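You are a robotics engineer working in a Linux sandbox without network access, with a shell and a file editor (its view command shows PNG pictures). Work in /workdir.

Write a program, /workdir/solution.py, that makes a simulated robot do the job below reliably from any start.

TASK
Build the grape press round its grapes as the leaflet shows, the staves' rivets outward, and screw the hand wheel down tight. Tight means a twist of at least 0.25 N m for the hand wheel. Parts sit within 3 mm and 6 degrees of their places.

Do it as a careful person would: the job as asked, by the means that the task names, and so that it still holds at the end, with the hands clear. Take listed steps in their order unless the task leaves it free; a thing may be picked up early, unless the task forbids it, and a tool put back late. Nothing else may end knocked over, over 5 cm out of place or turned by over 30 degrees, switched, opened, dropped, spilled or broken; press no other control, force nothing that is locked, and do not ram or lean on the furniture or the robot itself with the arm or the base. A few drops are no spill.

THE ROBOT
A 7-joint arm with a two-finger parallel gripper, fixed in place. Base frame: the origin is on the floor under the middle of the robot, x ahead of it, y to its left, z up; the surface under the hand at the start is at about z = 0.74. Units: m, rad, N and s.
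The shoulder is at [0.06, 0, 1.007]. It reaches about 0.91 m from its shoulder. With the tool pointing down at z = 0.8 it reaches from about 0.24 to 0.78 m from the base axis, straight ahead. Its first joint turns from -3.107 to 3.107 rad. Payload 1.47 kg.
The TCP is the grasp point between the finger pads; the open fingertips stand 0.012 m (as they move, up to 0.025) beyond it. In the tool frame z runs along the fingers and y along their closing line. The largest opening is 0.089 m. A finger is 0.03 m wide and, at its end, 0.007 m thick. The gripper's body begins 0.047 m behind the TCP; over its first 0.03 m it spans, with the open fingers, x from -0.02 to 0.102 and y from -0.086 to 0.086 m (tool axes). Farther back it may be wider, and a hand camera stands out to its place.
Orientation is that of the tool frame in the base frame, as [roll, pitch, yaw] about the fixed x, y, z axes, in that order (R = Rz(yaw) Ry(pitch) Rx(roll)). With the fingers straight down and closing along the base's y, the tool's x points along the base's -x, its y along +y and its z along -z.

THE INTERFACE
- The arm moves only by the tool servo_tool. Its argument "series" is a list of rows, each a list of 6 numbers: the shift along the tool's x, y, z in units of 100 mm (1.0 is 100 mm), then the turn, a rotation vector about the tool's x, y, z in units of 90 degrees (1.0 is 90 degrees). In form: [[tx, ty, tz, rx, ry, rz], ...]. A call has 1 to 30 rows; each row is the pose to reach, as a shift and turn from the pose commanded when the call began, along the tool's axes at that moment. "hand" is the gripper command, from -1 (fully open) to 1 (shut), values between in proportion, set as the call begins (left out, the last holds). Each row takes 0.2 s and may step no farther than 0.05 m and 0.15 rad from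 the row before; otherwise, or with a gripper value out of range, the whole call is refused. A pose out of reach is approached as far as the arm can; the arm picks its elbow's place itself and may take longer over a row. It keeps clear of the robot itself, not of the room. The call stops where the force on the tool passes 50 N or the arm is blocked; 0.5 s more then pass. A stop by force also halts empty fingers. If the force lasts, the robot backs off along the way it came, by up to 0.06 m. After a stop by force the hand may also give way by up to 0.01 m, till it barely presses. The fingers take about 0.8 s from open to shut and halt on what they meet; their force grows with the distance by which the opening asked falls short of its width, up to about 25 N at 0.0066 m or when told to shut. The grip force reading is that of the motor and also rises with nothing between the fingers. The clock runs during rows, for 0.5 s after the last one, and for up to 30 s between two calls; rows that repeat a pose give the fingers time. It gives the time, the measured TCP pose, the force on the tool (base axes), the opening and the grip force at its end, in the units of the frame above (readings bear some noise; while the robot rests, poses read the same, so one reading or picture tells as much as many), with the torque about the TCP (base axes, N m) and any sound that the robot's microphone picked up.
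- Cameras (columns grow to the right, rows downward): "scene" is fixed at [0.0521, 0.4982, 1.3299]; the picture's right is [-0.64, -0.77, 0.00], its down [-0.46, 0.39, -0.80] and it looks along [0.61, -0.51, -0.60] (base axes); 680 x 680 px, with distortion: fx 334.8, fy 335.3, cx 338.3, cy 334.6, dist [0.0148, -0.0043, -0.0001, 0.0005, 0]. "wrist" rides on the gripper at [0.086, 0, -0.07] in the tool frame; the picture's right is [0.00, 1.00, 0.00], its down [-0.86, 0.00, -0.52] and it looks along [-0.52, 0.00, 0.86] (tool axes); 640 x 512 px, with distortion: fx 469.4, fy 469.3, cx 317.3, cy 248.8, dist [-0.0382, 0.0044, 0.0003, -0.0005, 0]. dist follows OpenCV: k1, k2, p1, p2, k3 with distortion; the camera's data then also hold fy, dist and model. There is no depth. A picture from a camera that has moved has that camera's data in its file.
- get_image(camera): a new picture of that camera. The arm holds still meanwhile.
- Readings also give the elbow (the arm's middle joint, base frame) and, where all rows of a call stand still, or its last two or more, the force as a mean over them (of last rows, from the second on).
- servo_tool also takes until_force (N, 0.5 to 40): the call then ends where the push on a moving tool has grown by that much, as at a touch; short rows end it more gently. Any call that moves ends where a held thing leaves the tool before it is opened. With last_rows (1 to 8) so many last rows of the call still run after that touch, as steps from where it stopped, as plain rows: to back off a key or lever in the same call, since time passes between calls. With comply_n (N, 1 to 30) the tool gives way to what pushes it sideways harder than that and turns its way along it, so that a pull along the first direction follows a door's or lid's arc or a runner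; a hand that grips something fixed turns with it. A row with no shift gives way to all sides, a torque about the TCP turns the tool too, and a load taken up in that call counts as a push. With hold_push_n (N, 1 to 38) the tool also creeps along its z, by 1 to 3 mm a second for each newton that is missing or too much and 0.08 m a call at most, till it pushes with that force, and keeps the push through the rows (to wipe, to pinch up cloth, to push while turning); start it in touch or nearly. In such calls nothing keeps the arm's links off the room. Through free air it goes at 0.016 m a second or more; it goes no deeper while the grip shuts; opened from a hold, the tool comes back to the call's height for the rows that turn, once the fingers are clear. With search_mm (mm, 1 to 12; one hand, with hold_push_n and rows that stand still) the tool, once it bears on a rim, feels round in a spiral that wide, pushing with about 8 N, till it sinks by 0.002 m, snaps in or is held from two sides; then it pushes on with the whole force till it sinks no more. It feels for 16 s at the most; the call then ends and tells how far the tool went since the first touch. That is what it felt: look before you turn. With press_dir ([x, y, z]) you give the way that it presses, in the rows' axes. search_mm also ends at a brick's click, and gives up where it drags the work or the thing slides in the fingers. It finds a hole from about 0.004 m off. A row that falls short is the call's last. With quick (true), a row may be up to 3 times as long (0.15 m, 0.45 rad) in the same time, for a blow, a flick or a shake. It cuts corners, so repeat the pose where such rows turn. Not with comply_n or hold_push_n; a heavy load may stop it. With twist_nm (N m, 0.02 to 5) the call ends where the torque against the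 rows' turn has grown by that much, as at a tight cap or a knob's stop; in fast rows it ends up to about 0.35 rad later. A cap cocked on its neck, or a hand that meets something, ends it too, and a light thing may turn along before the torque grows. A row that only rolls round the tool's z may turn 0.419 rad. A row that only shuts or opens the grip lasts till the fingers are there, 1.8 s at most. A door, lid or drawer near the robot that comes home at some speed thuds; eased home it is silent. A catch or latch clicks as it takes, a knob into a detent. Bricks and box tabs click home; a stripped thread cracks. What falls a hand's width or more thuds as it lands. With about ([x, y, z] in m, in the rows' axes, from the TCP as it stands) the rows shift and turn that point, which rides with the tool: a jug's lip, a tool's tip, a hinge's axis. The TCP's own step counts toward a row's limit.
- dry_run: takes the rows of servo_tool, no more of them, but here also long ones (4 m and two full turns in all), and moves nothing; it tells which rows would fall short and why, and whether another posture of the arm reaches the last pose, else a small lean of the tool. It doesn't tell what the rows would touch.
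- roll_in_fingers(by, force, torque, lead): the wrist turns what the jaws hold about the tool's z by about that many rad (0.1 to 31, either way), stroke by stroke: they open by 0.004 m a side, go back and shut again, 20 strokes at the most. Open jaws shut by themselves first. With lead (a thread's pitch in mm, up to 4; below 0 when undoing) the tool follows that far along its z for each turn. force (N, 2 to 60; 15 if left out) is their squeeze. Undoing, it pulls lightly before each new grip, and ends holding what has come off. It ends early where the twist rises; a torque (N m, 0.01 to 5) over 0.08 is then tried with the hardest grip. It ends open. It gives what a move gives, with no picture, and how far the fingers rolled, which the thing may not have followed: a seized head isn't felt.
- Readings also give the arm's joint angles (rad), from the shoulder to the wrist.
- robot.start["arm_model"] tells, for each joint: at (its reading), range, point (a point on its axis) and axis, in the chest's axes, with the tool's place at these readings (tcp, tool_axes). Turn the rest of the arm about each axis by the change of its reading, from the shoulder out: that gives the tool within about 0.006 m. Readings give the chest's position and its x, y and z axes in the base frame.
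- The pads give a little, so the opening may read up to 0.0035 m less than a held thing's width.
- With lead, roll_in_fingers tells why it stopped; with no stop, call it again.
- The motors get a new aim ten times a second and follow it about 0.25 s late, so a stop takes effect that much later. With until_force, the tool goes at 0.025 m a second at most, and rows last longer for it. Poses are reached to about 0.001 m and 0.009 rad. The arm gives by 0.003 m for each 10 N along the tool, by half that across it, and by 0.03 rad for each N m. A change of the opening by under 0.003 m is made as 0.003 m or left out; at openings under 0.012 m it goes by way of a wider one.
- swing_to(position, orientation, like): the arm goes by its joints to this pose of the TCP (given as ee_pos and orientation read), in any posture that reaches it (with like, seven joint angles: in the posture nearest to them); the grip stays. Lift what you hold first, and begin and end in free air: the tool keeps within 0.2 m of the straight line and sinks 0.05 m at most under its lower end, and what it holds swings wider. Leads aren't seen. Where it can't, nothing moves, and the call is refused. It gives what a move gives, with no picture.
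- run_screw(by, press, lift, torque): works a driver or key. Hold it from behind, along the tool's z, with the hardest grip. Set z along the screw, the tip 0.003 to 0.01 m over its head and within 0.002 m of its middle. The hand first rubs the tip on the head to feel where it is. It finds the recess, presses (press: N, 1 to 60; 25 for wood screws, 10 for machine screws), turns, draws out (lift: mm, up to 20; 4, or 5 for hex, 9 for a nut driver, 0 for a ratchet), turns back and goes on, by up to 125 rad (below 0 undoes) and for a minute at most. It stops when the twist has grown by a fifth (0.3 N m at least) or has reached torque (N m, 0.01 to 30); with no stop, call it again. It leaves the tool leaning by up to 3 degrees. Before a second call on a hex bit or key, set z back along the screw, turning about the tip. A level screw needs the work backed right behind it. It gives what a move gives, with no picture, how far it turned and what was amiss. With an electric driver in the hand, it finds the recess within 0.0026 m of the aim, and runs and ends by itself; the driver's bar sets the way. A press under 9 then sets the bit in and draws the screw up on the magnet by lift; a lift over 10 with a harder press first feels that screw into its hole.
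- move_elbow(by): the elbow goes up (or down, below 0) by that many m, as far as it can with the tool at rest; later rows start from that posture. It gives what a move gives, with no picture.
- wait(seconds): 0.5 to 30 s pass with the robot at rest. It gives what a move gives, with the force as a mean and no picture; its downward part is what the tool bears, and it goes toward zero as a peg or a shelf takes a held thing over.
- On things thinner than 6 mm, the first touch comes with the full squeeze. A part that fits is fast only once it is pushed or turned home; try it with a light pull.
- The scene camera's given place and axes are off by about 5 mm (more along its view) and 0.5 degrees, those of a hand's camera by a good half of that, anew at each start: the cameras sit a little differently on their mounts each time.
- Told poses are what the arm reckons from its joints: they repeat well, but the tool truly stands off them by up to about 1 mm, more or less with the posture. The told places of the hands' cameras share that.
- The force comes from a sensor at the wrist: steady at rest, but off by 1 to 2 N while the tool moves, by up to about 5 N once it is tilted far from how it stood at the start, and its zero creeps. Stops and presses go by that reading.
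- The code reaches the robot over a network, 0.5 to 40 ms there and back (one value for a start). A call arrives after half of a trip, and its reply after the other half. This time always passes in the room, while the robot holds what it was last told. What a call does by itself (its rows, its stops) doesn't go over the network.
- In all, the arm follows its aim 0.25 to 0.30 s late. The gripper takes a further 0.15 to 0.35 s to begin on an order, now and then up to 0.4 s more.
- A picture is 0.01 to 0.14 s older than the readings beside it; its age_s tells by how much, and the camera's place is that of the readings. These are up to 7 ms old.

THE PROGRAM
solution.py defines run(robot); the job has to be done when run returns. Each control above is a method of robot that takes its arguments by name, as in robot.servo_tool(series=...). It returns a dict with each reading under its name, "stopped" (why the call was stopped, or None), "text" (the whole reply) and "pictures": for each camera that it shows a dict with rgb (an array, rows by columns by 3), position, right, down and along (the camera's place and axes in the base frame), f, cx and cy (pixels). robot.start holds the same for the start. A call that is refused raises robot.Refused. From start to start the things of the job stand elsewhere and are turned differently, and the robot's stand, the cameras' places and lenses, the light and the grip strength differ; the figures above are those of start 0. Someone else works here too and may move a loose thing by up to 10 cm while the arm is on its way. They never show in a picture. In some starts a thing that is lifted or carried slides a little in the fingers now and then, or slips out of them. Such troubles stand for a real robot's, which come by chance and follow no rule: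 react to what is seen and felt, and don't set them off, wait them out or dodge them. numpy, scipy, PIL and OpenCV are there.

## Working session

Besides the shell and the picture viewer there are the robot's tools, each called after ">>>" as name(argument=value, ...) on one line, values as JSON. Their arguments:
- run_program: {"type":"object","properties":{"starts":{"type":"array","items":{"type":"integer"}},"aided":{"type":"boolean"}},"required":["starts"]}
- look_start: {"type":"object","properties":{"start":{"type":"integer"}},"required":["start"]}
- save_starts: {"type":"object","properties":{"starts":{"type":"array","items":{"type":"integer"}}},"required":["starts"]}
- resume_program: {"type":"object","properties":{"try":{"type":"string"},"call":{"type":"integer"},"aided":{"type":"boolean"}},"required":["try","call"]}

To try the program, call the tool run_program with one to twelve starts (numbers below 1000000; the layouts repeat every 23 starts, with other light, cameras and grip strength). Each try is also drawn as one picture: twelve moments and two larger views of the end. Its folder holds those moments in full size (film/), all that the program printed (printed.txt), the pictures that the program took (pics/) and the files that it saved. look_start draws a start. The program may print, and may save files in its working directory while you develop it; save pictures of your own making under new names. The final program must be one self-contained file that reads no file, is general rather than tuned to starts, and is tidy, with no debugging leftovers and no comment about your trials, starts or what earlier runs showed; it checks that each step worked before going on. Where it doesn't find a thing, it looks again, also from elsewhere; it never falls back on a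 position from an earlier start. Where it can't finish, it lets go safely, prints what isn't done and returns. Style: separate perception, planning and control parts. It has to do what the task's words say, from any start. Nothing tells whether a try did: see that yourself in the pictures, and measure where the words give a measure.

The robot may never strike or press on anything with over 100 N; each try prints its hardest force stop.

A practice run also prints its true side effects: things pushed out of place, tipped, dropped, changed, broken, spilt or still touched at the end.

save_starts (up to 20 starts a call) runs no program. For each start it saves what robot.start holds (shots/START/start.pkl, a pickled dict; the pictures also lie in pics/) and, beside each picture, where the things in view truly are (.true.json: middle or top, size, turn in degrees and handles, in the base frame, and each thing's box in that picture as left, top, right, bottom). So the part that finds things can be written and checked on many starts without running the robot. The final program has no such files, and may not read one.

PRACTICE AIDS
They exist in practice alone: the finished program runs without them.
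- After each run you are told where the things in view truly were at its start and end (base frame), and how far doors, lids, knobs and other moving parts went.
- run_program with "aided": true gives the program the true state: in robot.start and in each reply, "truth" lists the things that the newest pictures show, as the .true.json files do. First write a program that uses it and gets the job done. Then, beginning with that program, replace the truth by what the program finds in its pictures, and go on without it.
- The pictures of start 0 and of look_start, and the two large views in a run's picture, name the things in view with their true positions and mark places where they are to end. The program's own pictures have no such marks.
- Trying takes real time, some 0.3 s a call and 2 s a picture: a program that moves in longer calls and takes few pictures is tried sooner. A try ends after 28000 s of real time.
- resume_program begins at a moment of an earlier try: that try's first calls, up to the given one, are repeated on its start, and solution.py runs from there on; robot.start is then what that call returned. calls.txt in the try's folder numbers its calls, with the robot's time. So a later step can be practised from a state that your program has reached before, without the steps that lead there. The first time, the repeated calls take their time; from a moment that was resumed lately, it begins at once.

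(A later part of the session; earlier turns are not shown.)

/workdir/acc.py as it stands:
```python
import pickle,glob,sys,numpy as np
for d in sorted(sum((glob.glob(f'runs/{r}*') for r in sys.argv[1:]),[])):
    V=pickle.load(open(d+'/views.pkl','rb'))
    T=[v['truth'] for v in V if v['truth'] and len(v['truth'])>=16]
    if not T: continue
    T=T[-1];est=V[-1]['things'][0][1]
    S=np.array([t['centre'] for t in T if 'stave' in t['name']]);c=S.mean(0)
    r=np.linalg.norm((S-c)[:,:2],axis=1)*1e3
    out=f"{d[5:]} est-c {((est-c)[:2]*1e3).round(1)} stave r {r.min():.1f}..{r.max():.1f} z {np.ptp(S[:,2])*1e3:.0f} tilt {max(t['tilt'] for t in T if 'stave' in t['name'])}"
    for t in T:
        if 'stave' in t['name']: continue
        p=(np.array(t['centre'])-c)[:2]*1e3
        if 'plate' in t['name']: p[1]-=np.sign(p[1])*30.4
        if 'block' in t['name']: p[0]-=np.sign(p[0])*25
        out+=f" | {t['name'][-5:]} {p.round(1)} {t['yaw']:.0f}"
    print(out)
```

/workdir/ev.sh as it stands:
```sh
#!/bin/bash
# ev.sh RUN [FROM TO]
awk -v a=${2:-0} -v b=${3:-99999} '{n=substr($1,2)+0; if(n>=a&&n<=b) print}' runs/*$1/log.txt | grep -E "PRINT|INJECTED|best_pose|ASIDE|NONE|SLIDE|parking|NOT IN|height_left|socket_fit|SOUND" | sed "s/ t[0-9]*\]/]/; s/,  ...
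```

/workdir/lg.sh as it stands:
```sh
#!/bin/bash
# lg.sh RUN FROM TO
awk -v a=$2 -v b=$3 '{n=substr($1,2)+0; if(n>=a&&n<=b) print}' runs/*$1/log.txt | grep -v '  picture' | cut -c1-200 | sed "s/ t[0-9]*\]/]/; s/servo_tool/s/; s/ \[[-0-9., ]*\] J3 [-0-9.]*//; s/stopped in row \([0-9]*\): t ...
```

>>> run_program(starts=[259,260,261,262,263,264,265,266,267,268,269,270], aided=true)

```text
start 259: the program ran to its end; ended at 918 s after 398 calls; force stops 0; side effects: none; picture: runs/040_start259/film.png
truly, at the start (base frame, m): oak stave middle [0.517, 0.454, 0.807], turned 94.0 degrees; oak stave middle [0.521, 0.405, 0.807], turned 94.0 degrees; oak stave middle [0.524, 0.355, 0.807], turned 94.0 degrees; oak stave middle [0.575, 0.459, 0.807], turned 94.0 degrees; oak stave middle [0.578, 0.409, 0.807], turned 94.0 degrees; oak stave middle [0.582, 0.359, 0.807], turned 94.0 degrees; oak stave middle [0.462, 0.003, 0.807], turned -102.0 degrees; oak stave middle [0.452, -0.046, 0.807], turned -102.0 degrees; oak stave middle [0.441, -0.095, 0.807], turned -102.0 degrees; oak stave middle [0.519, -0.01, 0.807], turned -102.0 degrees; oak stave middle [0.508, -0.058, 0.807], turned -102.0 degrees; oak stave middle [0.497, -0.107, 0.807], turned -102.0 degrees; press hoop middle [0.354, 0.383, 0.748], turned 16.0 degrees; half plate middle [0.316, -0.018, 0.758], turned -115.0 degrees; dark block middle [0.582, -0.022, 0.752], turned 84.0 degrees; half plate middle [0.392, -0.374, 0.758], turned 119.0 degrees
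truly, at the end (base frame, m): oak stave middle [0.485, 0.21, 0.831], turned 59.0 degrees; oak stave middle [0.45, 0.219, 0.831], turned 90.0 degrees; oak stave middle [0.415, 0.21, 0.831], turned 120.0 degrees; oak stave middle [0.51, 0.185, 0.831], turned 30.0 degrees; oak stave middle [0.381, 0.15, 0.831], turned 180.0 degrees; oak stave middle [0.39, 0.185, 0.831], turned 150.0 degrees; oak stave middle [0.415, 0.09, 0.831], turned -120.0 degrees; oak stave middle [0.485, 0.09, 0.831], turned -60.0 degrees; oak stave middle [0.45, 0.081, 0.831], turned -90.0 degrees; oak stave middle [0.39, 0.115, 0.831], turned -150.0 degrees; oak stave middle [0.519, 0.15, 0.831], turned 0.0 degrees; oak stave middle [0.51, 0.115, 0.831], turned -30.0 degrees; press hoop middle [0.451, 0.149, 0.864], turned -89.0 degrees; half plate middle [0.45, 0.182, 0.864], turned 90.0 degrees; dark block middle [0.426, 0.151, 0.874], turned 90.0 degrees; half plate middle [0.45, 0.12, 0.864], turned -90.0 degrees
[398] The press is built and tight.

start 260: the program ran to its end; ended at 1056 s after 472 calls; force stops 0; side effects: none; picture: runs/040_start260/film.png
truly, at the start (base frame, m): oak stave middle [0.602, 0.229, 0.807], turned 90.0 degrees; oak stave middle [0.602, 0.179, 0.807], turned 90.0 degrees; oak stave middle [0.602, 0.129, 0.807], turned 90.0 degrees; oak stave middle [0.66, 0.229, 0.807], turned 90.0 degrees; oak stave middle [0.66, 0.179, 0.807], turned 90.0 degrees; oak stave middle [0.66, 0.129, 0.807], turned 90.0 degrees; oak stave middle [0.634, -0.207, 0.807], turned -103.0 degrees; oak stave middle [0.622, -0.256, 0.807], turned -103.0 degrees; oak stave middle [0.611, -0.304, 0.807], turned -103.0 degrees; oak stave middle [0.69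, -0.22, 0.807], turned -103.0 degrees; oak stave middle [0.679, -0.269, 0.807], turned -103.0 degrees; oak stave middle [0.668, -0.318, 0.807], turned -103.0 degrees; press hoop middle [0.439, 0.24, 0.748], turned -163.0 degrees; half plate middle [0.44, -0.148, 0.758], turned -93.0 degrees; dark block middle [0.526, -0.295, 0.752], turned 65.0 degrees; half plate middle [0.398, -0.269, 0.758], turned 112.0 degrees
truly, at the end (base frame, m): oak stave middle [0.585, 0.06, 0.831], turned 60.0 degrees; oak stave middle [0.515, 0.061, 0.831], turned 120.0 degrees; oak stave middle [0.55, 0.069, 0.831], turned 90.0 degrees; oak stave middle [0.61, 0.035, 0.831], turned 30.0 degrees; oak stave middle [0.49, 0.035, 0.831], turned 150.0 degrees; oak stave middle [0.515, -0.06, 0.831], turned -120.0 degrees; oak stave middle [0.55, -0.069, 0.831], turned -89.0 degrees; oak stave middle [0.585, -0.06, 0.831], turned -60.0 degrees; oak stave middle [0.49, -0.035, 0.831], turned -150.0 degrees; oak stave middle [0.61, -0.034, 0.831], turned -30.0 degrees; oak stave middle [0.48, 0.0, 0.831], turned -180.0 degrees; oak stave middle [0.619, 0.0, 0.831], turned 0.0 degrees; press hoop middle [0.549, 0.001, 0.864], turned 91.0 degrees; half plate middle [0.551, -0.031, 0.864], turned -90.0 degrees; dark block middle [0.576, -0.002, 0.874], turned 89.0 degrees; half plate middle [0.551, 0.03, 0.864], turned 90.0 degrees
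[472] The press is built and tight.

start 261: the program ran to its end; ended at 927 s after 415 calls; force stops 0; side effects: none; picture: runs/040_start261/film.png
truly, at the start (base frame, m): oak stave middle [0.629, 0.368, 0.807], turned 82.0 degrees; oak stave middle [0.621, 0.318, 0.807], turned 82.0 degrees; oak stave middle [0.614, 0.269, 0.807], turned 82.0 degrees; oak stave middle [0.686, 0.359, 0.807], turned 82.0 degrees; oak stave middle [0.679, 0.31, 0.807], turned 82.0 degrees; oak stave middle [0.671, 0.26, 0.807], turned 82.0 degrees; oak stave middle [0.63, -0.002, 0.807], turned -103.0 degrees; oak stave middle [0.619, -0.05, 0.807], turned -103.0 degrees; oak stave middle [0.608, -0.099, 0.807], turned -103.0 degrees; oak stave middle [0.687, -0.015, 0.807], turned -103.0 degrees; oak stave middle [0.676, -0.063, 0.807], turned -103.0 degrees; oak stave middle [0.665, -0.112, 0.807], turned -103.0 degrees; press hoop middle [0.408, 0.261, 0.748], turned 127.0 degrees; half plate middle [0.497, -0.088, 0.758], turned 76.0 degrees; dark block middle [0.395, -0.087, 0.752], turned -96.0 degrees; half plate middle [0.476, -0.216, 0.758], turned -22.0 degrees
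truly, at the end (base frame, m): oak stave middle [0.585, 0.16, 0.831], turned 60.0 degrees; oak stave middle [0.55, 0.17, 0.831], turned 90.0 degrees; oak stave middle [0.515, 0.16, 0.831], turned 120.0 degrees; oak stave middle [0.481, 0.1, 0.831], turned -180.0 degrees; oak stave middle [0.61, 0.134, 0.831], turned 30.0 degrees; oak stave middle [0.49, 0.135, 0.831], turned 150.0 degrees; oak stave middle [0.516, 0.04, 0.831], turned -120.0 degrees; oak stave middle [0.585, 0.04, 0.831], turned -60.0 degrees; oak stave middle [0.55, 0.031, 0.831], turned -90.0 degrees; oak stave middle [0.619, 0.1, 0.831], turned 0.0 degrees; oak stave middle [0.49, 0.065, 0.831], turned -150.0 degrees; oak stave middle [0.61, 0.066, 0.831], turned -30.0 degrees; press hoop middle [0.551, 0.102, 0.864], turned 90.0 degrees; half plate middle [0.551, 0.069, 0.864], turned -90.0 degrees; dark block middle [0.526, 0.101, 0.874], turned -89.0 degrees; half plate middle [0.551, 0.131, 0.864], turned 90.0 degrees
[307] dark block: the fingers met something on their way down
[415] The press is built and tight.

start 262: the program ran to its end; ended at 1065 s after 465 calls; force stops 0; side effects: none; picture: runs/040_start262/film.png
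truly, at the start (base frame, m): oak stave middle [0.613, 0.218, 0.807], turned 102.0 degrees; oak stave middle [0.623, 0.169, 0.807], turned 102.0 degrees; oak stave middle [0.634, 0.12, 0.807], turned 102.0 degrees; oak stave middle [0.67, 0.23, 0.807], turned 102.0 degrees; oak stave middle [0.68, 0.181, 0.807], turned 102.0 degrees; oak stave middle [0.69, 0.132, 0.807], turned 102.0 degrees; oak stave middle [0.669, -0.112, 0.807], turned -96.0 degrees; oak stave middle [0.664, -0.161, 0.807], turned -96.0 degrees; oak stave middle [0.658, -0.211, 0.807], turned -96.0 degrees; oak stave middle [0.726, -0.118, 0.807], turned -96.0 degrees; oak stave middle [0.721, -0.167, 0.807], turned -96.0 degrees; oak stave middle [0.716, -0.217, 0.807], turned -96.0 degrees; press hoop middle [0.486, 0.262, 0.748], turned 92.0 degrees; half plate middle [0.403, -0.188, 0.758], turned 170.0 degrees; dark block middle [0.503, -0.256, 0.752], turned -62.0 degrees; half plate middle [0.498, -0.382, 0.758], turned -110.0 degrees
truly, at the end (base frame, m): oak stave middle [0.635, 0.06, 0.831], turned 60.0 degrees; oak stave middle [0.565, 0.06, 0.831], turned 120.0 degrees; oak stave middle [0.6, 0.069, 0.831], turned 90.0 degrees; oak stave middle [0.53, 0.0, 0.831], turned -180.0 degrees; oak stave middle [0.66, 0.034, 0.831], turned 30.0 degrees; oak stave middle [0.54, 0.035, 0.831], turned 150.0 degrees; oak stave middle [0.6, -0.069, 0.831], turned -90.0 degrees; oak stave middle [0.565, -0.06, 0.831], turned -120.0 degrees; oak stave middle [0.635, -0.06, 0.831], turned -60.0 degrees; oak stave middle [0.54, -0.035, 0.831], turned -150.0 degrees; oak stave middle [0.66, -0.034, 0.831], turned -30.0 degrees; oak stave middle [0.669, 0.0, 0.831], turned 0.0 degrees;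 press hoop middle [0.601, 0.001, 0.864], turned 87.0 degrees; half plate middle [0.6, -0.03, 0.864], turned -90.0 degrees; dark block middle [0.626, 0.0, 0.874], turned 90.0 degrees; half plate middle [0.6, 0.03, 0.864], turned 88.0 degrees
[299] dark block: the part left the fingers
[465] The press is built and tight.

start 263: the program ran to its end; ended at 930 s after 416 calls; force stops 0; side effects: none; picture: runs/040_start263/film.png
truly, at the start (base frame, m): oak stave middle [0.59, 0.39, 0.807], turned 76.0 degrees; oak stave middle [0.578, 0.342, 0.807], turned 76.0 degrees; oak stave middle [0.566, 0.293, 0.807], turned 76.0 degrees; oak stave middle [0.646, 0.376, 0.807], turned 76.0 degrees; oak stave middle [0.634, 0.328, 0.807], turned 76.0 degrees; oak stave middle [0.622, 0.279, 0.807], turned 76.0 degrees; oak stave middle [0.628, -0.021, 0.807], turned -121.0 degrees; oak stave middle [0.602, -0.063, 0.807], turned -121.0 degrees; oak stave middle [0.576, -0.106, 0.807], turned -121.0 degrees; oak stave middle [0.677, -0.051, 0.807], turned -121.0 degrees; oak stave middle [0.651, -0.094, 0.807], turned -121.0 degrees; oak stave middle [0.625, -0.136, 0.807], turned -121.0 degrees; press hoop middle [0.415, 0.305, 0.748], turned -104.0 degrees; half plate middle [0.411, 0.015, 0.758], turned 38.0 degrees; dark block middle [0.617, -0.219, 0.752], turned -170.0 degrees; half plate middle [0.407, -0.108, 0.758], turned 79.0 degrees
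truly, at the end (base frame, m): oak stave middle [0.585, 0.16, 0.831], turned 60.0 degrees; oak stave middle [0.55, 0.171, 0.831], turned 90.0 degrees; oak stave middle [0.515, 0.161, 0.831], turned 120.0 degrees; oak stave middle [0.48, 0.1, 0.831], turned -180.0 degrees; oak stave middle [0.61, 0.135, 0.831], turned 30.0 degrees; oak stave middle [0.49, 0.135, 0.831], turned 150.0 degrees; oak stave middle [0.515, 0.04, 0.831], turned -120.0 degrees; oak stave middle [0.585, 0.041, 0.831], turned -60.0 degrees; oak stave middle [0.55, 0.03, 0.831], turned -90.0 degrees; oak stave middle [0.619, 0.101, 0.831], turned 0.0 degrees; oak stave middle [0.49, 0.065, 0.831], turned -150.0 degrees; oak stave middle [0.61, 0.066, 0.831], turned -30.0 degrees; press hoop middle [0.549, 0.101, 0.864], turned -91.0 degrees; half plate middle [0.55, 0.13, 0.864], turned 90.0 degrees; dark block middle [0.575, 0.101, 0.874], turned -90.0 degrees; half plate middle [0.55, 0.07, 0.864], turned -90.0 degrees
[416] The press is built and tight.

start 264: the program ran to its end; ended at 987 s after 459 calls; force stops 0; side effects: none; picture: runs/040_start264/film.png
truly, at the start (base frame, m): oak stave middle [0.621, 0.321, 0.807], turned 100.0 degrees; oak stave middle [0.629, 0.272, 0.807], turned 100.0 degrees; oak stave middle [0.638, 0.222, 0.807], turned 100.0 degrees; oak stave middle [0.678, 0.331, 0.807], turned 100.0 degrees; oak stave middle [0.686, 0.282, 0.807], turned 100.0 degrees; oak stave middle [0.695, 0.232, 0.807], turned 100.0 degrees; oak stave middle [0.637, -0.115, 0.807], turned -57.0 degrees; oak stave middle [0.665, -0.157, 0.807], turned -57.0 degrees; oak stave middle [0.692, -0.199, 0.807], turned -57.0 degrees; oak stave middle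 [0.686, -0.083, 0.807], turned -57.0 degrees; oak stave middle [0.713, -0.125, 0.807], turned -57.0 degrees; oak stave middle [0.741, -0.167, 0.807], turned -57.0 degrees; press hoop middle [0.492, 0.33, 0.748], turned 93.0 degrees; half plate middle [0.443, -0.082, 0.758], turned 7.0 degrees; dark block middle [0.619, -0.37, 0.752], turned 128.0 degrees; half plate middle [0.806, -0.335, 0.758], turned -124.0 degrees
truly, at the end (base frame, m): oak stave middle [0.54, 0.135, 0.831], turned 150.0 degrees; oak stave middle [0.6, 0.17, 0.831], turned 90.0 degrees; oak stave middle [0.565, 0.16, 0.831], turned 120.0 degrees; oak stave middle [0.53, 0.1, 0.831], turned -180.0 degrees; oak stave middle [0.66, 0.135, 0.831], turned 30.0 degrees; oak stave middle [0.635, 0.16, 0.831], turned 60.0 degrees; oak stave middle [0.6, 0.031, 0.831], turned -90.0 degrees; oak stave middle [0.635, 0.041, 0.831], turned -60.0 degrees; oak stave middle [0.66, 0.066, 0.831], turned -30.0 degrees; oak stave middle [0.566, 0.04, 0.831], turned -120.0 degrees; oak stave middle [0.54, 0.066, 0.831], turned -150.0 degrees; oak stave middle [0.67, 0.101, 0.831], turned 0.0 degrees; press hoop middle [0.6, 0.101, 0.864], turned 90.0 degrees; half plate middle [0.6, 0.13, 0.864], turned 90.0 degrees; dark block middle [0.625, 0.1, 0.874], turned -90.0 degrees; half plate middle [0.601, 0.07, 0.864], turned -90.0 degrees
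[459] The press is built and tight.

start 265: the program ran to its end; ended at 922 s after 401 calls; force stops 0; side effects: none; picture: runs/040_start265/film.png
truly, at the start (base frame, m): oak stave middle [0.639, 0.223, 0.807], turned 63.0 degrees; oak stave middle [0.616, 0.179, 0.807], turned 63.0 degrees; oak stave middle [0.594, 0.134, 0.807], turned 63.0 degrees; oak stave middle [0.691, 0.197, 0.807], turned 63.0 degrees; oak stave middle [0.668, 0.153, 0.807], turned 63.0 degrees; oak stave middle [0.645, 0.108, 0.807], turned 63.0 degrees; oak stave middle [0.597, -0.227, 0.807], turned -63.0 degrees; oak stave middle [0.619, -0.272, 0.807], turned -63.0 degrees; oak stave middle [0.641, -0.317, 0.807], turned -63.0 degrees; oak stave middle [0.648, -0.202, 0.807], turned -63.0 degrees; oak stave middle [0.671, -0.246, 0.807], turned -63.0 degrees; oak stave middle [0.693, -0.291, 0.807], turned -63.0 degrees; press hoop middle [0.392, 0.161, 0.748], turned 79.0 degrees; half plate middle [0.397, -0.111, 0.758], turned -104.0 degrees; dark block middle [0.563, -0.418, 0.752], turned -85.0 degrees; half plate middle [0.435, -0.276, 0.758], turned -141.0 degrees
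truly, at the end (base frame, m): oak stave middle [0.49, 0.035, 0.831], turned 151.0 degrees; oak stave middle [0.515, 0.06, 0.831], turned 120.0 degrees; oak stave middle [0.55, 0.07, 0.831], turned 90.0 degrees; oak stave middle [0.481, 0.0, 0.831], turned 180.0 degrees; oak stave middle [0.61, 0.034, 0.831], turned 30.0 degrees; oak stave middle [0.585, 0.06, 0.831], turned 60.0 degrees; oak stave middle [0.55, -0.07, 0.831], turned -91.0 degrees; oak stave middle [0.515, -0.06, 0.831], turned -120.0 degrees; oak stave middle [0.61, -0.034, 0.831], turned -30.0 degrees; oak stave middle [0.585, -0.06, 0.831], turned -59.0 degrees; oak stave middle [0.49, -0.035, 0.831], turned -149.0 degrees; oak stave middle [0.619, 0.0, 0.831], turned 0.0 degrees; press hoop middle [0.551, 0.001, 0.864], turned 88.0 degrees; half plate middle [0.549, -0.031, 0.864], turned -91.0 degrees; dark block middle [0.524, 0.0, 0.874], turned 89.0 degrees; half plate middle [0.548, 0.031, 0.864], turned 92.0 degrees
[401] The press is built and tight.

start 266: the program ran to its end; ended at 914 s after 401 calls; force stops 0; side effects: none; picture: runs/040_start266/film.png
truly, at the start (base frame, m): oak stave middle [0.603, 0.339, 0.807], turned 72.0 degrees; oak stave middle [0.588, 0.291, 0.807], turned 72.0 degrees; oak stave middle [0.573, 0.244, 0.807], turned 72.0 degrees; oak stave middle [0.659, 0.321, 0.807], turned 72.0 degrees; oak stave middle [0.643, 0.274, 0.807], turned 72.0 degrees; oak stave middle [0.628, 0.226, 0.807], turned 72.0 degrees; oak stave middle [0.621, -0.094, 0.807], turned -94.0 degrees; oak stave middle [0.617, -0.144, 0.807], turned -94.0 degrees; oak stave middle [0.614, -0.194, 0.807], turned -94.0 degrees; oak stave middle [0.679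, -0.098, 0.807], turned -94.0 degrees; oak stave middle [0.675, -0.148, 0.807], turned -94.0 degrees; oak stave middle [0.672, -0.198, 0.807], turned -94.0 degrees; press hoop middle [0.419, 0.312, 0.748], turned -170.0 degrees; half plate middle [0.41, -0.007, 0.758], turned 148.0 degrees; dark block middle [0.67, -0.336, 0.752], turned 43.0 degrees; half plate middle [0.464, -0.201, 0.758], turned 85.0 degrees
truly, at the end (base frame, m): oak stave middle [0.49, 0.085, 0.831], turned 150.0 degrees; oak stave middle [0.515, 0.11, 0.831], turned 120.0 degrees; oak stave middle [0.55, 0.119, 0.831], turned 90.0 degrees; oak stave middle [0.48, 0.051, 0.831], turned -180.0 degrees; oak stave middle [0.61, 0.084, 0.831], turned 30.0 degrees; oak stave middle [0.585, 0.11, 0.831], turned 59.0 degrees; oak stave middle [0.55, -0.019, 0.831], turned -90.0 degrees; oak stave middle [0.515, -0.01, 0.831], turned -120.0 degrees; oak stave middle [0.585, -0.01, 0.831], turned -60.0 degrees; oak stave middle [0.61, 0.016, 0.831], turned -30.0 degrees; oak stave middle [0.49, 0.015, 0.831], turned -150.0 degrees; oak stave middle [0.619, 0.051, 0.831], turned 0.0 degrees; press hoop middle [0.55, 0.049, 0.864], turned 91.0 degrees; half plate middle [0.55, 0.021, 0.864], turned -90.0 degrees; dark block middle [0.575, 0.05, 0.874], turned 90.0 degrees; half plate middle [0.55, 0.081, 0.864], turned 90.0 degrees
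[401] The press is built and tight.

start 267: the program ran to its end; ended at 1099 s after 501 calls; force stops 0; side effects: none; picture: runs/040_start267/film.png
truly, at the start (base frame, m): oak stave middle [0.543, 0.347, 0.807], turned 106.0 degrees; oak stave middle [0.557, 0.299, 0.807], turned 106.0 degrees; oak stave middle [0.57, 0.251, 0.807], turned 106.0 degrees; oak stave middle [0.599, 0.363, 0.807], turned 106.0 degrees; oak stave middle [0.612, 0.315, 0.807], turned 106.0 degrees; oak stave middle [0.626, 0.267, 0.807], turned 106.0 degrees; oak stave middle [0.559, -0.143, 0.807], turned -56.0 degrees; oak stave middle [0.587, -0.184, 0.807], turned -56.0 degrees; oak stave middle [0.614, -0.226, 0.807], turned -56.0 degrees; oak stave middle [0.607, -0.11, 0.807], turned -56.0 degrees; oak stave middle [0.635, -0.152, 0.807], turned -56.0 degrees; oak stave middle [0.663, -0.194, 0.807], turned -56.0 degrees; press hoop middle [0.371, 0.288, 0.748], turned 58.0 degrees; half plate middle [0.396, 0.005, 0.758], turned 119.0 degrees; dark block middle [0.462, -0.387, 0.752], turned -5.0 degrees; half plate middle [0.384, -0.167, 0.758], turned 80.0 degrees
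truly, at the end (base frame, m): oak stave middle [0.585, 0.11, 0.831], turned 60.0 degrees; oak stave middle [0.515, 0.11, 0.831], turned 120.0 degrees; oak stave middle [0.55, 0.12, 0.831], turned 90.0 degrees; oak stave middle [0.481, 0.05, 0.831], turned 180.0 degrees; oak stave middle [0.61, 0.084, 0.831], turned 29.0 degrees; oak stave middle [0.49, 0.085, 0.831], turned 150.0 degrees; oak stave middle [0.55, -0.019, 0.831], turned -90.0 degrees; oak stave middle [0.516, -0.011, 0.831], turned -120.0 degrees; oak stave middle [0.49, 0.015, 0.831], turned -150.0 degrees; oak stave middle [0.585, -0.01, 0.831], turned -60.0 degrees; oak stave middle [0.61, 0.016, 0.831], turned -30.0 degrees; oak stave middle [0.619, 0.05, 0.831], turned 0.0 degrees; press hoop middle [0.551, 0.049, 0.864], turned 90.0 degrees; half plate middle [0.55, 0.08, 0.864], turned 89.0 degrees; dark block middle [0.575, 0.051, 0.874], turned 90.0 degrees; half plate middle [0.549, 0.019, 0.864], turned -90.0 degrees
[302] dark block: the fingers closed to 0 mm
[334] dark block: the part left the fingers
[363] dark block: the part left the fingers
[501] The press is built and tight.

start 268: the program ran to its end; ended at 937 s after 406 calls; force stops 0; side effects: none; picture: runs/040_start268/film.png
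truly, at the start (base frame, m): oak stave middle [0.543, 0.244, 0.807], turned 112.0 degrees; oak stave middle [0.561, 0.198, 0.807], turned 112.0 degrees; oak stave middle [0.58, 0.151, 0.807], turned 112.0 degrees; oak stave middle [0.597, 0.266, 0.807], turned 112.0 degrees; oak stave middle [0.615, 0.219, 0.807], turned 112.0 degrees; oak stave middle [0.634, 0.173, 0.807], turned 112.0 degrees; oak stave middle [0.444, -0.189, 0.807], turned -90.0 degrees; oak stave middle [0.444, -0.239, 0.807], turned -90.0 degrees; oak stave middle [0.444, -0.289, 0.807], turned -90.0 degrees; oak stave middle [0.502, -0.189, 0.807], turned -90.0 degrees; oak stave middle [0.502, -0.239, 0.807], turned -90.0 degrees; oak stave middle [0.502, -0.289, 0.807], turned -90.0 degrees; press hoop middle [0.345, 0.288, 0.748], turned 144.0 degrees; half plate middle [0.318, -0.041, 0.758], turned -27.0 degrees; dark block middle [0.485, -0.346, 0.752], turned 0.0 degrees; half plate middle [0.321, -0.228, 0.758], turned -87.0 degrees
truly, at the end (base frame, m): oak stave middle [0.466, 0.06, 0.831], turned 120.0 degrees; oak stave middle [0.5, 0.069, 0.831], turned 90.0 degrees; oak stave middle [0.535, 0.06, 0.831], turned 60.0 degrees; oak stave middle [0.561, 0.035, 0.831], turned 30.0 degrees; oak stave middle [0.44, 0.035, 0.831], turned 150.0 degrees; oak stave middle [0.43, 0.0, 0.831], turned -180.0 degrees; oak stave middle [0.5, -0.069, 0.831], turned -90.0 degrees; oak stave middle [0.465, -0.06, 0.831], turned -120.0 degrees; oak stave middle [0.535, -0.06, 0.831], turned -60.0 degrees; oak stave middle [0.44, -0.035, 0.831], turned -150.0 degrees; oak stave middle [0.56, -0.034, 0.831], turned -30.0 degrees; oak stave middle [0.569, 0.001, 0.831], turned 0.0 degrees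; press hoop middle [0.5, 0.0, 0.864], turned 90.0 degrees; half plate middle [0.5, -0.03, 0.864], turned -90.0 degrees; dark block middle [0.525, 0.001, 0.874], turned 90.0 degrees; half plate middle [0.501, 0.031, 0.864], turned 90.0 degrees
[406] The press is built and tight.

start 269: the program ran to its end; ended at 1082 s after 480 calls; force stops 0; side effects: none; picture: runs/040_start269/film.png
truly, at the start (base frame, m): oak stave middle [0.618, 0.187, 0.807], turned 105.0 degrees; oak stave middle [0.631, 0.139, 0.807], turned 105.0 degrees; oak stave middle [0.644, 0.091, 0.807], turned 105.0 degrees; oak stave middle [0.674, 0.203, 0.807], turned 105.0 degrees; oak stave middle [0.687, 0.154, 0.807], turned 105.0 degrees; oak stave middle [0.7, 0.106, 0.807], turned 105.0 degrees; oak stave middle [0.605, -0.202, 0.807], turned -83.0 degrees; oak stave middle [0.611, -0.251, 0.807], turned -83.0 degrees; oak stave middle [0.618, -0.301, 0.807], turned -83.0 degrees; oak stave middle [0.663, -0.195, 0.807], turned -83.0 degrees; oak stave middle [0.669, -0.244, 0.807], turned -83.0 degrees; oak stave middle [0.675, -0.294, 0.807], turned -83.0 degrees; press hoop middle [0.443, 0.149, 0.748], turned 96.0 degrees; half plate middle [0.438, -0.147, 0.758], turned 133.0 degrees; dark block middle [0.758, -0.224, 0.752], turned -100.0 degrees; half plate middle [0.465, -0.339, 0.758], turned 68.0 degrees
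truly, at the end (base frame, m): oak stave middle [0.565, 0.011, 0.831], turned 120.0 degrees; oak stave middle [0.6, 0.02, 0.831], turned 90.0 degrees; oak stave middle [0.635, 0.01, 0.831], turned 60.0 degrees; oak stave middle [0.66, -0.015, 0.831], turned 30.0 degrees; oak stave middle [0.54, -0.015, 0.831], turned 150.0 degrees; oak stave middle [0.67, -0.05, 0.831], turned 0.0 degrees; oak stave middle [0.6, -0.119, 0.831], turned -90.0 degrees; oak stave middle [0.565, -0.11, 0.831], turned -120.0 degrees; oak stave middle [0.635, -0.11, 0.831], turned -60.0 degrees; oak stave middle [0.54, -0.085, 0.831], turned -150.0 degrees; oak stave middle [0.659, -0.084, 0.831], turned -30.0 degrees; oak stave middle [0.531, -0.05, 0.831], turned -180.0 degrees; press hoop middle [0.6, -0.05, 0.864], turned 89.0 degrees; half plate middle [0.6, -0.019, 0.864], turned 90.0 degrees; dark block middle [0.625, -0.051, 0.874], turned -90.0 degrees; half plate middle [0.599, -0.081, 0.864], turned -91.0 degrees
[383] hand wheel: the part left the fingers
[480] The press is built and tight.

start 270: the program ran to its end; ended at 948 s after 417 calls; force stops 0; side effects: none; picture: runs/040_start270/film.png
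truly, at the start (base frame, m): oak stave middle [0.574, 0.206, 0.807], turned 118.0 degrees; oak stave middle [0.598, 0.162, 0.807], turned 118.0 degrees; oak stave middle [0.622, 0.118, 0.807], turned 118.0 degrees; oak stave middle [0.625, 0.233, 0.807], turned 118.0 degrees; oak stave middle [0.649, 0.189, 0.807], turned 118.0 degrees; oak stave middle [0.673, 0.145, 0.807], turned 118.0 degrees; oak stave middle [0.612, -0.17, 0.807], turned -102.0 degrees; oak stave middle [0.602, -0.219, 0.807], turned -102.0 degrees; oak stave middle [0.592, -0.268, 0.807], turned -102.0 degrees; oak stave middle [0.669, -0.181, 0.807], turned -102.0 degrees; oak stave middle [0.659, -0.23, 0.807], turned -102.0 degrees; oak stave middle [0.649, -0.279, 0.807], turned -102.0 degrees; press hoop middle [0.71, 0.443, 0.748], turned 110.0 degrees; half plate middle [0.456, 0.143, 0.758], turned -20.0 degrees; dark block middle [0.763, -0.251, 0.752], turned 35.0 degrees; half plate middle [0.459, -0.282, 0.758], turned -70.0 degrees
truly, at the end (base frame, m): oak stave middle [0.6, 0.069, 0.831], turned 90.0 degrees; oak stave middle [0.565, 0.06, 0.831], turned 120.0 degrees; oak stave middle [0.635, 0.061, 0.831], turned 60.0 degrees; oak stave middle [0.54, 0.035, 0.831], turned 150.0 degrees; oak stave middle [0.66, 0.035, 0.831], turned 30.0 degrees; oak stave middle [0.669, 0.0, 0.831], turned 0.0 degrees; oak stave middle [0.6, -0.069, 0.831], turned -90.0 degrees; oak stave middle [0.565, -0.06, 0.831], turned -121.0 degrees; oak stave middle [0.635, -0.06, 0.831], turned -59.0 degrees; oak stave middle [0.54, -0.035, 0.831], turned -150.0 degrees; oak stave middle [0.66, -0.034, 0.831], turned -30.0 degrees; oak stave middle [0.53, 0.0, 0.831], turned 180.0 degrees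; press hoop middle [0.601, 0.0, 0.864], turned 89.0 degrees; half plate middle [0.601, -0.031, 0.864], turned -89.0 degrees; dark block middle [0.575, 0.0, 0.874], turned -90.0 degrees; half plate middle [0.601, 0.031, 0.864], turned 89.0 degrees
[417] The press is built and tight.
```

```bash
cd /workdir; for s in $(seq 259 270); do echo "== $s $(tail -1 runs/040_start$s/log.txt)"; ./ev.sh 040_start$s | grep -E "PRINT|NONE|height_left|SLIDE|NOT IN|SOUND" | grep -v "is built" | cut -c1-130; done; ls runs/040_start259 runs/040_start259/film
```

```text
== 259 [398 t918] RSS MB 330 cpu 55
[261] note_place hoop NOT IN PLACE
[393] height_left left -1.3
== 260 [472 t1056] RSS MB 408 cpu 65
[157] note_place stave NOT IN PLACE
[467] height_left left -1.6
== 261 [415 t927] RSS MB 331 cpu 58
[307] PRINT dark block: the fingers met something on their way down
[410] height_left left -0.2
== 262 [465 t1065] RSS MB 390 cpu 94
[299] PRINT dark block: the part left the fingers
[319] note_place dark block NOT IN PLACE
[414] hand wheel NONE 16.7s
[414] clearing_move hand wheel (878.4,259.3,0.0,20.1) ASIDE NONE
[460] height_left left -0.8
== 263 [416 t930] RSS MB 335 cpu 59
[328] note_place dark block NOT IN PLACE
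[334] dark block from (575.8,98.7,121.5,90.1) lean 0.38 roll 1.7 open 0 to (575.9,100.7,121.5,90.0) SLIDE
[337] dark block from (575.7,100.0,121.5,90.2) lean 0.38 roll 1.7 open 0 to (575.7,100.7,121.5,90.1) SLIDE
[411] height_left left -0.6
== 264 [459 t987] RSS MB 335 cpu 72
[454] height_left left -0.7
== 265 [401 t922] RSS MB 335 cpu 61
[396] height_left left -0.8
== 266 [401 t914] RSS MB 336 cpu 61
[266] note_place hoop NOT IN PLACE
[396] height_left left -0.6
== 267 [501 t1099] RSS MB 403 cpu 72
[302] PRINT dark block: the fingers closed to 0 mm
[334] PRINT dark block: the part left the fingers
[354] note_place dark block NOT IN PLACE
[363] PRINT dark block: the part left the fingers
[404] note_place dark block NOT IN PLACE
[496] height_left left -0.7
== 268 [406 t937] RSS MB 330 cpu 57
[401] height_left left -0.3
== 269 [480 t1082] RSS MB 429 cpu 71
[383] PRINT hand wheel: the part left the fingers
[403] note_place hand wheel NOT IN PLACE
[475] height_left left -0.6
== 270 [417 t948] RSS MB 335 cpu 57
[412] height_left left -0.5
runs/040_start259:
calls.txt
film
film.png
log.txt
pics
printed.txt
solution.py
views.pkl

runs/040_start259/film:
00_0s.png
01_46s.png
02_78s.png
03_123s.png
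04_159s.png
05_202s.png
06_258s.png
07_326s.png
08_404s.png
09_565s.png
10_700s.png
11_918s.png
```

View /workdir/runs/040_start269/film.png

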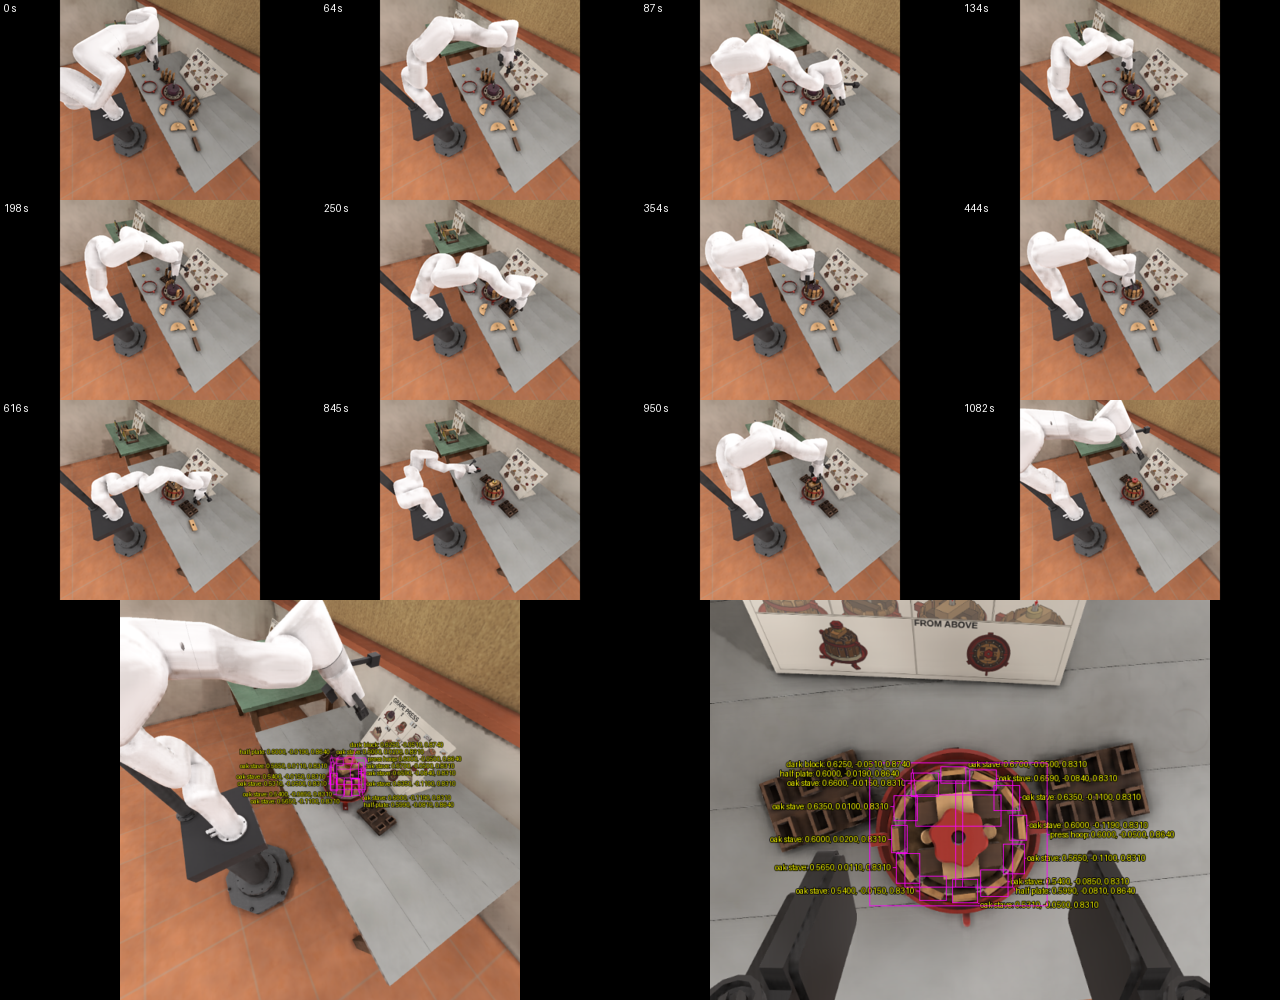

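```bash
cd /workdir && ./lg.sh 040_start262 408 428 | cut -c1-170; echo; ./lg.sh 040_start261 300 318 | cut -c1-170
```

```text
[408] s 12 {uf5.0} (601.0,-0.1,195.1,0.2,t0.1) w34.8 F [-0.9,-0.1,0.4] touch12
[408] lower left 0.6
[409] s 3 {h0.13} (601.0,-0.0,195.1,0.2,t0.1) w38.1 F [-1.0,-0.2,0.0] 
[410] s 3 {} (599.8,0.1,285.4,0.3,t0.4) w38.1 F [-0.3,-0.1,0.0] 
[411] seat_pose washer n1 fit 0.41 d[-0.3,0.1,0.0]r[-0.0,0.0,-0.0] | truth dark block d[-25.8,0.9,41.0] yaw 90.0 tilt 90
[411] next_move hand wheel from (878.6,259.7,0.0,19.9,t0.0) lean 1.14 roll 0.6 open 59 to (622.7,345.0,0.0,30.0,t0.0) drop 0 ASIDE
[412] s 15 {h-0.32} (867.3,263.5,285.5,-15.6,t65.4) w59.1 F [-1.3,0.7,0.0] 
[413] s 6 {} (866.0,261.9,95.1,-15.0,t65.3) w59.1 F [-1.7,0.2,-0.2] 
[414] near hand wheel 0.82 d[0.0,0.0,0.0]r[0.0,0.0,0.0]
[414] refine hand wheel (878.4,259.3,0.0,20.1,t0.0) fit 0.54 d[-0.2,-0.4,-0.0]r[0.0,0.0,0.2]
[414] next_move hand wheel NONE
[414] clearing_move hand wheel (878.4,259.3,0.0,20.1,t0.0) ASIDE NONE
[415] s 2 {h-0.32} (866.0,261.8,95.9,-15.0,t65.3) w59.1 F [-1.6,0.4,0.1] 
[416] s 16 {uf5.0} (866.7,262.6,26.8,-14.5,t65.3) w59.1 F [-1.6,0.5,-0.2] 
[417] s 3 {h1.0} (866.6,261.7,26.3,-14.5,t65.3) w51.6 F [-2.0,0.2,-0.3] 
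[418] s 5 {uf15.0} (866.3,261.2,48.3,-14.4,t65.2) w51.6 F [-1.7,0.0,-1.6] 
[419] s 10 {} (866.6,261.2,206.2,-14.4,t65.2) w51.6 F [-1.6,0.0,-2.0] 
[420] s 17 {} (610.3,345.2,206.3,-4.5,t65.4) w50.8 F [-1.6,0.2,-1.9] 
[421] s 10 {} (610.2,345.5,56.6,-4.8,t65.2) w50.8 F [-1.6,0.4,-1.7] 
[422] hold_seen hand wheel d[-0.3,-0.1,-0.2]r[0.1,0.0,-0.1]
[423] s 2 {} (611.1,345.2,46.4,-4.9,t65.1) w50.8 F [-1.7,0.5,-1.8] 
[424] s 7 {uf5.0} (611.3,345.6,26.9,-4.8,t65.2) w50.8 F [-1.9,0.1,0.3] touch7
[424] lower left 0.4
[425] s 3 {h-0.27} (611.2,345.6,27.0,-4.8,t65.2) w56.4 F [-1.5,0.2,0.2] 
[426] s 3 {} (611.5,345.0,116.7,-4.9,t65.2) w56.4 F [-1.7,0.1,-0.1] 
[426] next_move hand wheel from (622.7,345.0,0.0,30.0,t0.0) lean 0.00 roll 0.0 open 70 to (600.5,0.8,182.5,0.0,t0.0) drop 0 
[427] s 8 {} (610.3,345.3,430.5,-4.9,t65.2) w56.4 F [-1.7,0.4,-0.1] 
[428] s 12 {h-0.27} (509.7,281.7,430.2,32.2,t34.3) w56.4 F [-1.0,-0.3,0.2] 

[300] s 3 {} (551.1,133.1,240.8,75.3,t0.5) w20.8 F [-0.3,-0.3,0.1] 
[301] seat_pose half plate n1 fit 0.86 d[0.4,-0.4,0.0]r[-0.0,0.0,-0.0] | truth half plate d[0.4,-1.3,0.0] yaw 90.0 tilt 0
[301] seat_pose half plate n1 fit 0.84 d[0.3,-1.5,0.0]r[-0.0,-0.0,-0.1] | truth half plate d[0.7,-1.0,0.0] yaw -90.0 tilt 0
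[301] next_move dark block from (395.8,-87.7,0.0,83.8,t0.0) lean 0.12 roll 1.5 open 42 to (526.0,99.8,121.5,-90.0,t0.0) drop 13 
[302] s 22 {h0.05} (414.0,-48.2,240.7,-82.0,t6.5) w41.6 F [-0.4,-0.2,-0.1] 
[303] s 3 {h0.05} (399.3,-58.6,240.9,-96.1,t6.6) w41.6 F [-0.2,0.1,0.1] 
[304] s 4 {} (399.4,-57.8,109.3,-96.0,t6.6) w41.6 F [-0.3,-0.1,0.1] 
[305] near dark block 0.88 d[0.0,0.0,0.0]r[0.0,0.0,0.0]
[305] refine dark block (396.5,-87.6,0.0,84.0,t0.0) fit 0.94 d[0.7,0.1,-0.0]r[-0.0,0.0,0.2]
[305] next_move dark block from (396.5,-87.6,0.0,84.0,t0.0) lean 0.12 roll 1.5 open 42 to (526.0,99.8,121.5,-90.0,t0.0) drop 13 
[306] s 2 {h0.05} (400.0,-58.6,109.4,-96.1,t6.6) w41.6 F [-0.2,0.0,0.2] 
[307] s 16 {uf5.0} (399.9,-58.3,49.4,-96.0,t7.0) w42.1 F [-0.8,0.0,0.8] touch16
[307] PRINT dark block: the fingers met something on their way down
[308] s 3 {h-0.08} (399.8,-58.2,49.4,-96.0,t7.3) w48.1 F [-0.2,-0.1,0.1] 
[309] s 5 {} (398.9,-57.9,109.8,-95.7,t7.3) w48.1 F [-0.1,-0.1,0.0] 
[310] s 6 {} (398.3,-58.2,328.3,-95.7,t7.3) w48.1 F [-0.5,-0.2,-0.1] 
[311] s 16 {h-1.0} (373.6,-81.3,328.1,-14.4,t28.8) w88.9 F [0.7,-0.4,0.2] 
[313] s 18 {h-1.0} (426.5,40.0,328.3,76.9,t0.0) w88.9 F [-0.5,-0.4,0.0] 
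[314] s 2 {} (425.3,40.1,301.1,76.9,t0.0) w88.9 F [-0.7,0.0,0.3] 
[315] near dark block 0.73 d[-10.4,72.8,0.0]r[0.0,0.0,1.7]
[315] near dark block 0.86 d[3.0,3.0,-0.0]r[0.0,0.0,-2.9]
[315] refine dark block (389.0,-12.9,0.0,84.1,t0.0) fit 0.75 d[-0.1,-1.1,-0.0]r[0.0,-0.0,1.3]
[315] next_move dark block from (389.0,-12.9,0.0,84.1,t0.0) lean 0.12 roll 1.6 open 42 to (526.0,99.8,121.5,90.0,t0.0) drop 13 
[316] s 4 {h0.05} (385.6,-43.1,300.6,84.2,t7.2) w42.1 F [-0.3,-0.2,0.2] 
[317] s 6 {} (386.0,-42.8,109.2,84.2,t6.7) w42.1 F [0.1,-0.1,0.3] 
[318] near dark block 0.88 d[0.0,0.0,0.0]r[0.0,0.0,0.0]
[318] refine dark block (388.6,-12.7,-0.0,84.2,t0.0) fit 0.94 d[-0.4,0.2,-0.0]r[0.0,-0.0,0.1]
[318] next_move dark block from (388.6,-12.7,-0.0,84.2,t0.0) lean 0.12 roll 1.6 open 42 to (526.0,99.8,121.5,90.0,t0.0) drop 13 
```

```bash
cd /workdir && ./lg.sh 040_start260 122 165 | cut -c1-150; python3 acc.py 040 2>&1 | tail -15
```

```text
[122] s 4 {} (493.1,-19.9,346.7,-87.1,t0.0) w88.7 F [0.1,-0.7,-0.2] 
[123] s 17 {h-1.0} (463.5,31.5,346.5,4.5,t28.3) w88.7 F [-0.1,-0.2,-0.3] 
[125] s 18 {h-1.0} (480.3,127.5,346.8,96.1,t0.3) w88.7 F [0.1,-0.8,0.0] 
[126] s 2 {} (480.4,126.9,328.8,96.0,t0.2) w88.7 F [0.2,-0.9,0.0] 
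[128] s 2 {} (480.3,126.9,343.2,96.1,t0.2) w88.7 F [0.2,-0.8,-0.2] 
[129] s 9 {h-1.0} (452.8,62.1,342.7,141.7,t11.4) w88.7 F [0.0,-0.8,-0.2] 
[131] s 22 {h-1.0} (557.6,39.1,343.4,4.7,t6.6) w88.7 F [-0.2,-0.5,0.1] 
[132] s 2 {} (556.5,38.3,338.4,4.7,t7.0) w88.7 F [-0.1,-0.6,0.0] 
[134] s 14 {h-1.0} (494.5,-60.7,336.9,-87.2,t0.2) w88.7 F [0.1,-0.6,-0.2] 
[135] s 2 {} (495.1,-61.7,329.3,-87.1,t0.2) w88.7 F [-0.3,-0.8,-0.1] 
[137] s 2 {} (494.7,-61.7,343.9,-87.1,t0.2) w88.7 F [-0.1,-0.6,-0.1] 
[138] s 9 {h-1.0} (458.0,-0.7,343.3,-133.2,t11.6) w88.7 F [0.0,-1.0,0.0] 
[140] s 25 {h-1.0} (374.3,41.2,343.2,7.5,t28.6) w88.7 F [-0.1,-0.2,-0.2] 
[141] s 3 {} (373.3,42.3,261.7,7.8,t28.6) w88.7 F [0.0,-0.2,-0.1] 
[143] s 18 {h-1.0} (386.3,138.5,262.2,99.1,t0.0) w88.7 F [-0.2,-0.6,0.0] 
[144] s 2 {} (384.2,138.1,243.7,99.1,t0.0) w88.7 F [0.1,-0.7,-0.1] 
[146] s 2 {} (383.7,137.9,258.2,99.1,t0.1) w88.7 F [-0.1,-1.0,-0.1] 
[147] s 9 {h-1.0} (361.6,72.5,258.2,145.3,t11.4) w88.7 F [0.0,-1.0,-0.3] 
[149] s 22 {h-1.0} (466.0,53.9,258.1,7.6,t6.6) w88.7 F [-0.2,-0.9,-0.2] 
[150] s 2 {} (466.5,54.3,253.6,7.5,t7.1) w88.7 F [-0.3,-0.2,0.1] 
[152] s 14 {h-1.0} (410.3,-48.9,253.3,-84.0,t0.2) w88.7 F [0.1,-1.0,0.0] 
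[153] s 2 {} (409.7,-49.3,243.8,-84.0,t0.2) w88.7 F [0.1,-1.0,-0.2] 
[155] s 2 {} (409.6,-49.0,258.0,-84.0,t0.2) w88.7 F [0.2,-1.0,-0.2] 
[156] s 9 {h-1.0} (370.7,9.2,258.3,-129.9,t11.5) w88.7 F [0.3,-1.2,-0.1] 
[157] rivets_seen 0.00
[157] rivets_seen -0.04
[157] best_pose stave (445.1,78.3,7.0,56.9,t90.0) up [-1.0,-0.0,-0.0] | truth oak stave d[-0.2,-2.3,0.0] yaw 6.0 tilt 90
[157] note_place stave NOT IN PLACE
[157] next_move stave from (445.1,78.3,7.0,56.9,t90.0) lean 0.92 roll 0.6 open 44 to (443.6,235.2,0.0,-150.0,t0.0) drop 0 ASIDE
[158] s 29 {h0.01} (373.6,26.0,258.6,20.8,t48.7) w44.1 F [-0.7,-0.3,-0.7] 
[159] s 3 {h0.01} (374.7,25.4,258.0,36.0,t52.6) w44.1 F [-0.4,-0.4,-0.6] 
[160] s 5 {} (374.3,25.8,99.0,35.9,t52.6) w44.1 F [-0.6,-0.5,-0.6] 
[161] near stave 0.88 d[-1.5,0.0,0.0]r[0.0,0.0,0.0]
[161] refine stave (444.6,78.8,7.0,57.0,t90.0) fit 0.70 d[1.1,0.5,0.0]r[-0.0,0.0,0.0]
[161] next_move stave from (444.6,78.8,7.0,57.0,t90.0) lean 0.92 roll 0.5 open 44 to (443.6,235.2,0.0,-150.0,t0.0) drop 0 ASIDE
[162] s 9 {} (373.4,27.3,430.5,36.0,t52.5) w44.1 F [-0.5,-0.5,-0.6] 
[163] s 9 {h0.01} (588.6,43.0,430.7,4.5,t34.7) w44.1 F [-0.1,-0.2,-0.5] 
[164] swing_to 0 {} (588.3,43.1,429.5,4.8,t34.4) w44.1 F [-0.2,-0.4,-0.4] 
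[165] s 9 {h0.01} (385.0,36.6,429.9,36.1,t52.9) w44.1 F [-0.4,-0.6,-0.8] 
040_start259 est-c [-0.5 -0.1] stave r 69.0..69.5 z 0 tilt 0 |  hoop [ 1. -1.] -89 | plate [0.  1.6] 90 | block [1. 1.] 90 | plate [0.  0.4] -90
040_start260 est-c [ 0.2 -1.3] stave r 68.8..70.1 z 0 tilt 0 |  hoop [-0.9  0.8] 91 | plate [ 1.1 -0.8] -90 | block [ 1.1 -2.2] 89 | plate [ 1.1 -0.6] 90
040_start261 est-c [ 0.9 -0.3] stave r 68.9..69.9 z 0 tilt 1 |  hoop [0.9 1.9] 90 | plate [ 0.9 -0.7] -90 | block [0.9 0.9] -89 | plate [0.9 0.5] 90
040_start262 est-c [0.6 0.8] stave r 69.0..69.9 z 0 tilt 0 |  hoop [1.1 1. ] 87 | plate [0.1 0.4] -90 | block [1.1 0. ] 90 | plate [ 0.1 -0.4] 88
040_start263 est-c [0.5 0.2] stave r 69.0..70.6 z 0 tilt 1 |  hoop [-0.9  0.6] -91 | plate [ 0.1 -0.8] 90 | block [0.1 0.6] -90 | plate [ 0.1 -0. ] -90
040_start264 est-c [ 0.4 -0.2] stave r 68.9..70.1 z 0 tilt 1 |  hoop [-0.1  0.6] 90 | plate [-0.1 -0.8] 90 | block [-0.1 -0.4] -90 | plate [ 0.9 -0. ] -90
040_start265 est-c [-0.7 -0.6] stave r 69.0..70.0 z 0 tilt 1 |  hoop [1. 1.] 88 | plate [-1.  -0.6] -91 | block [-1.  0.] 89 | plate [-2.   0.6] 92
040_start266 est-c [-0.1 -0.1] stave r 68.8..69.9 z 0 tilt 1 |  hoop [ 0.1 -1.2] 91 | plate [0.1 1.2] -90 | block [ 0.1 -0.2] 90 | plate [0.1 0.4] 90
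040_start267 est-c [0.1 0.6] stave r 68.9..70.0 z 0 tilt 0 |  hoop [ 0.9 -1. ] 90 | plate [-0.1 -0.4] 89 | block [-0.1  1. ] 90 | plate [-1.1 -0.6] -90
040_start268 est-c [-0.   0.8] stave r 68.8..70.2 z 0 tilt 0 |  hoop [-0.1 -0.2] 90 | plate [-0.1  0.2] -90 | block [-0.1  0.8] 90 | plate [0.9 0.4] 90
040_start269 est-c [-0.4 -0.5] stave r 68.2..70.1 z 0 tilt 2 |  hoop [ 0.  -0.2] 89 | plate [0.  0.4] 90 | block [ 0.  -1.2] -90 | plate [-1.  -0.8] -91
040_start270 est-c [0.8 0.3] stave r 68.8..70.2 z 0 tilt 1 |  hoop [ 1.1 -0.2] 89 | plate [ 1.1 -0.8] -89 | block [ 0.1 -0.2] -90 | plate [1.1 0.4] 89
```

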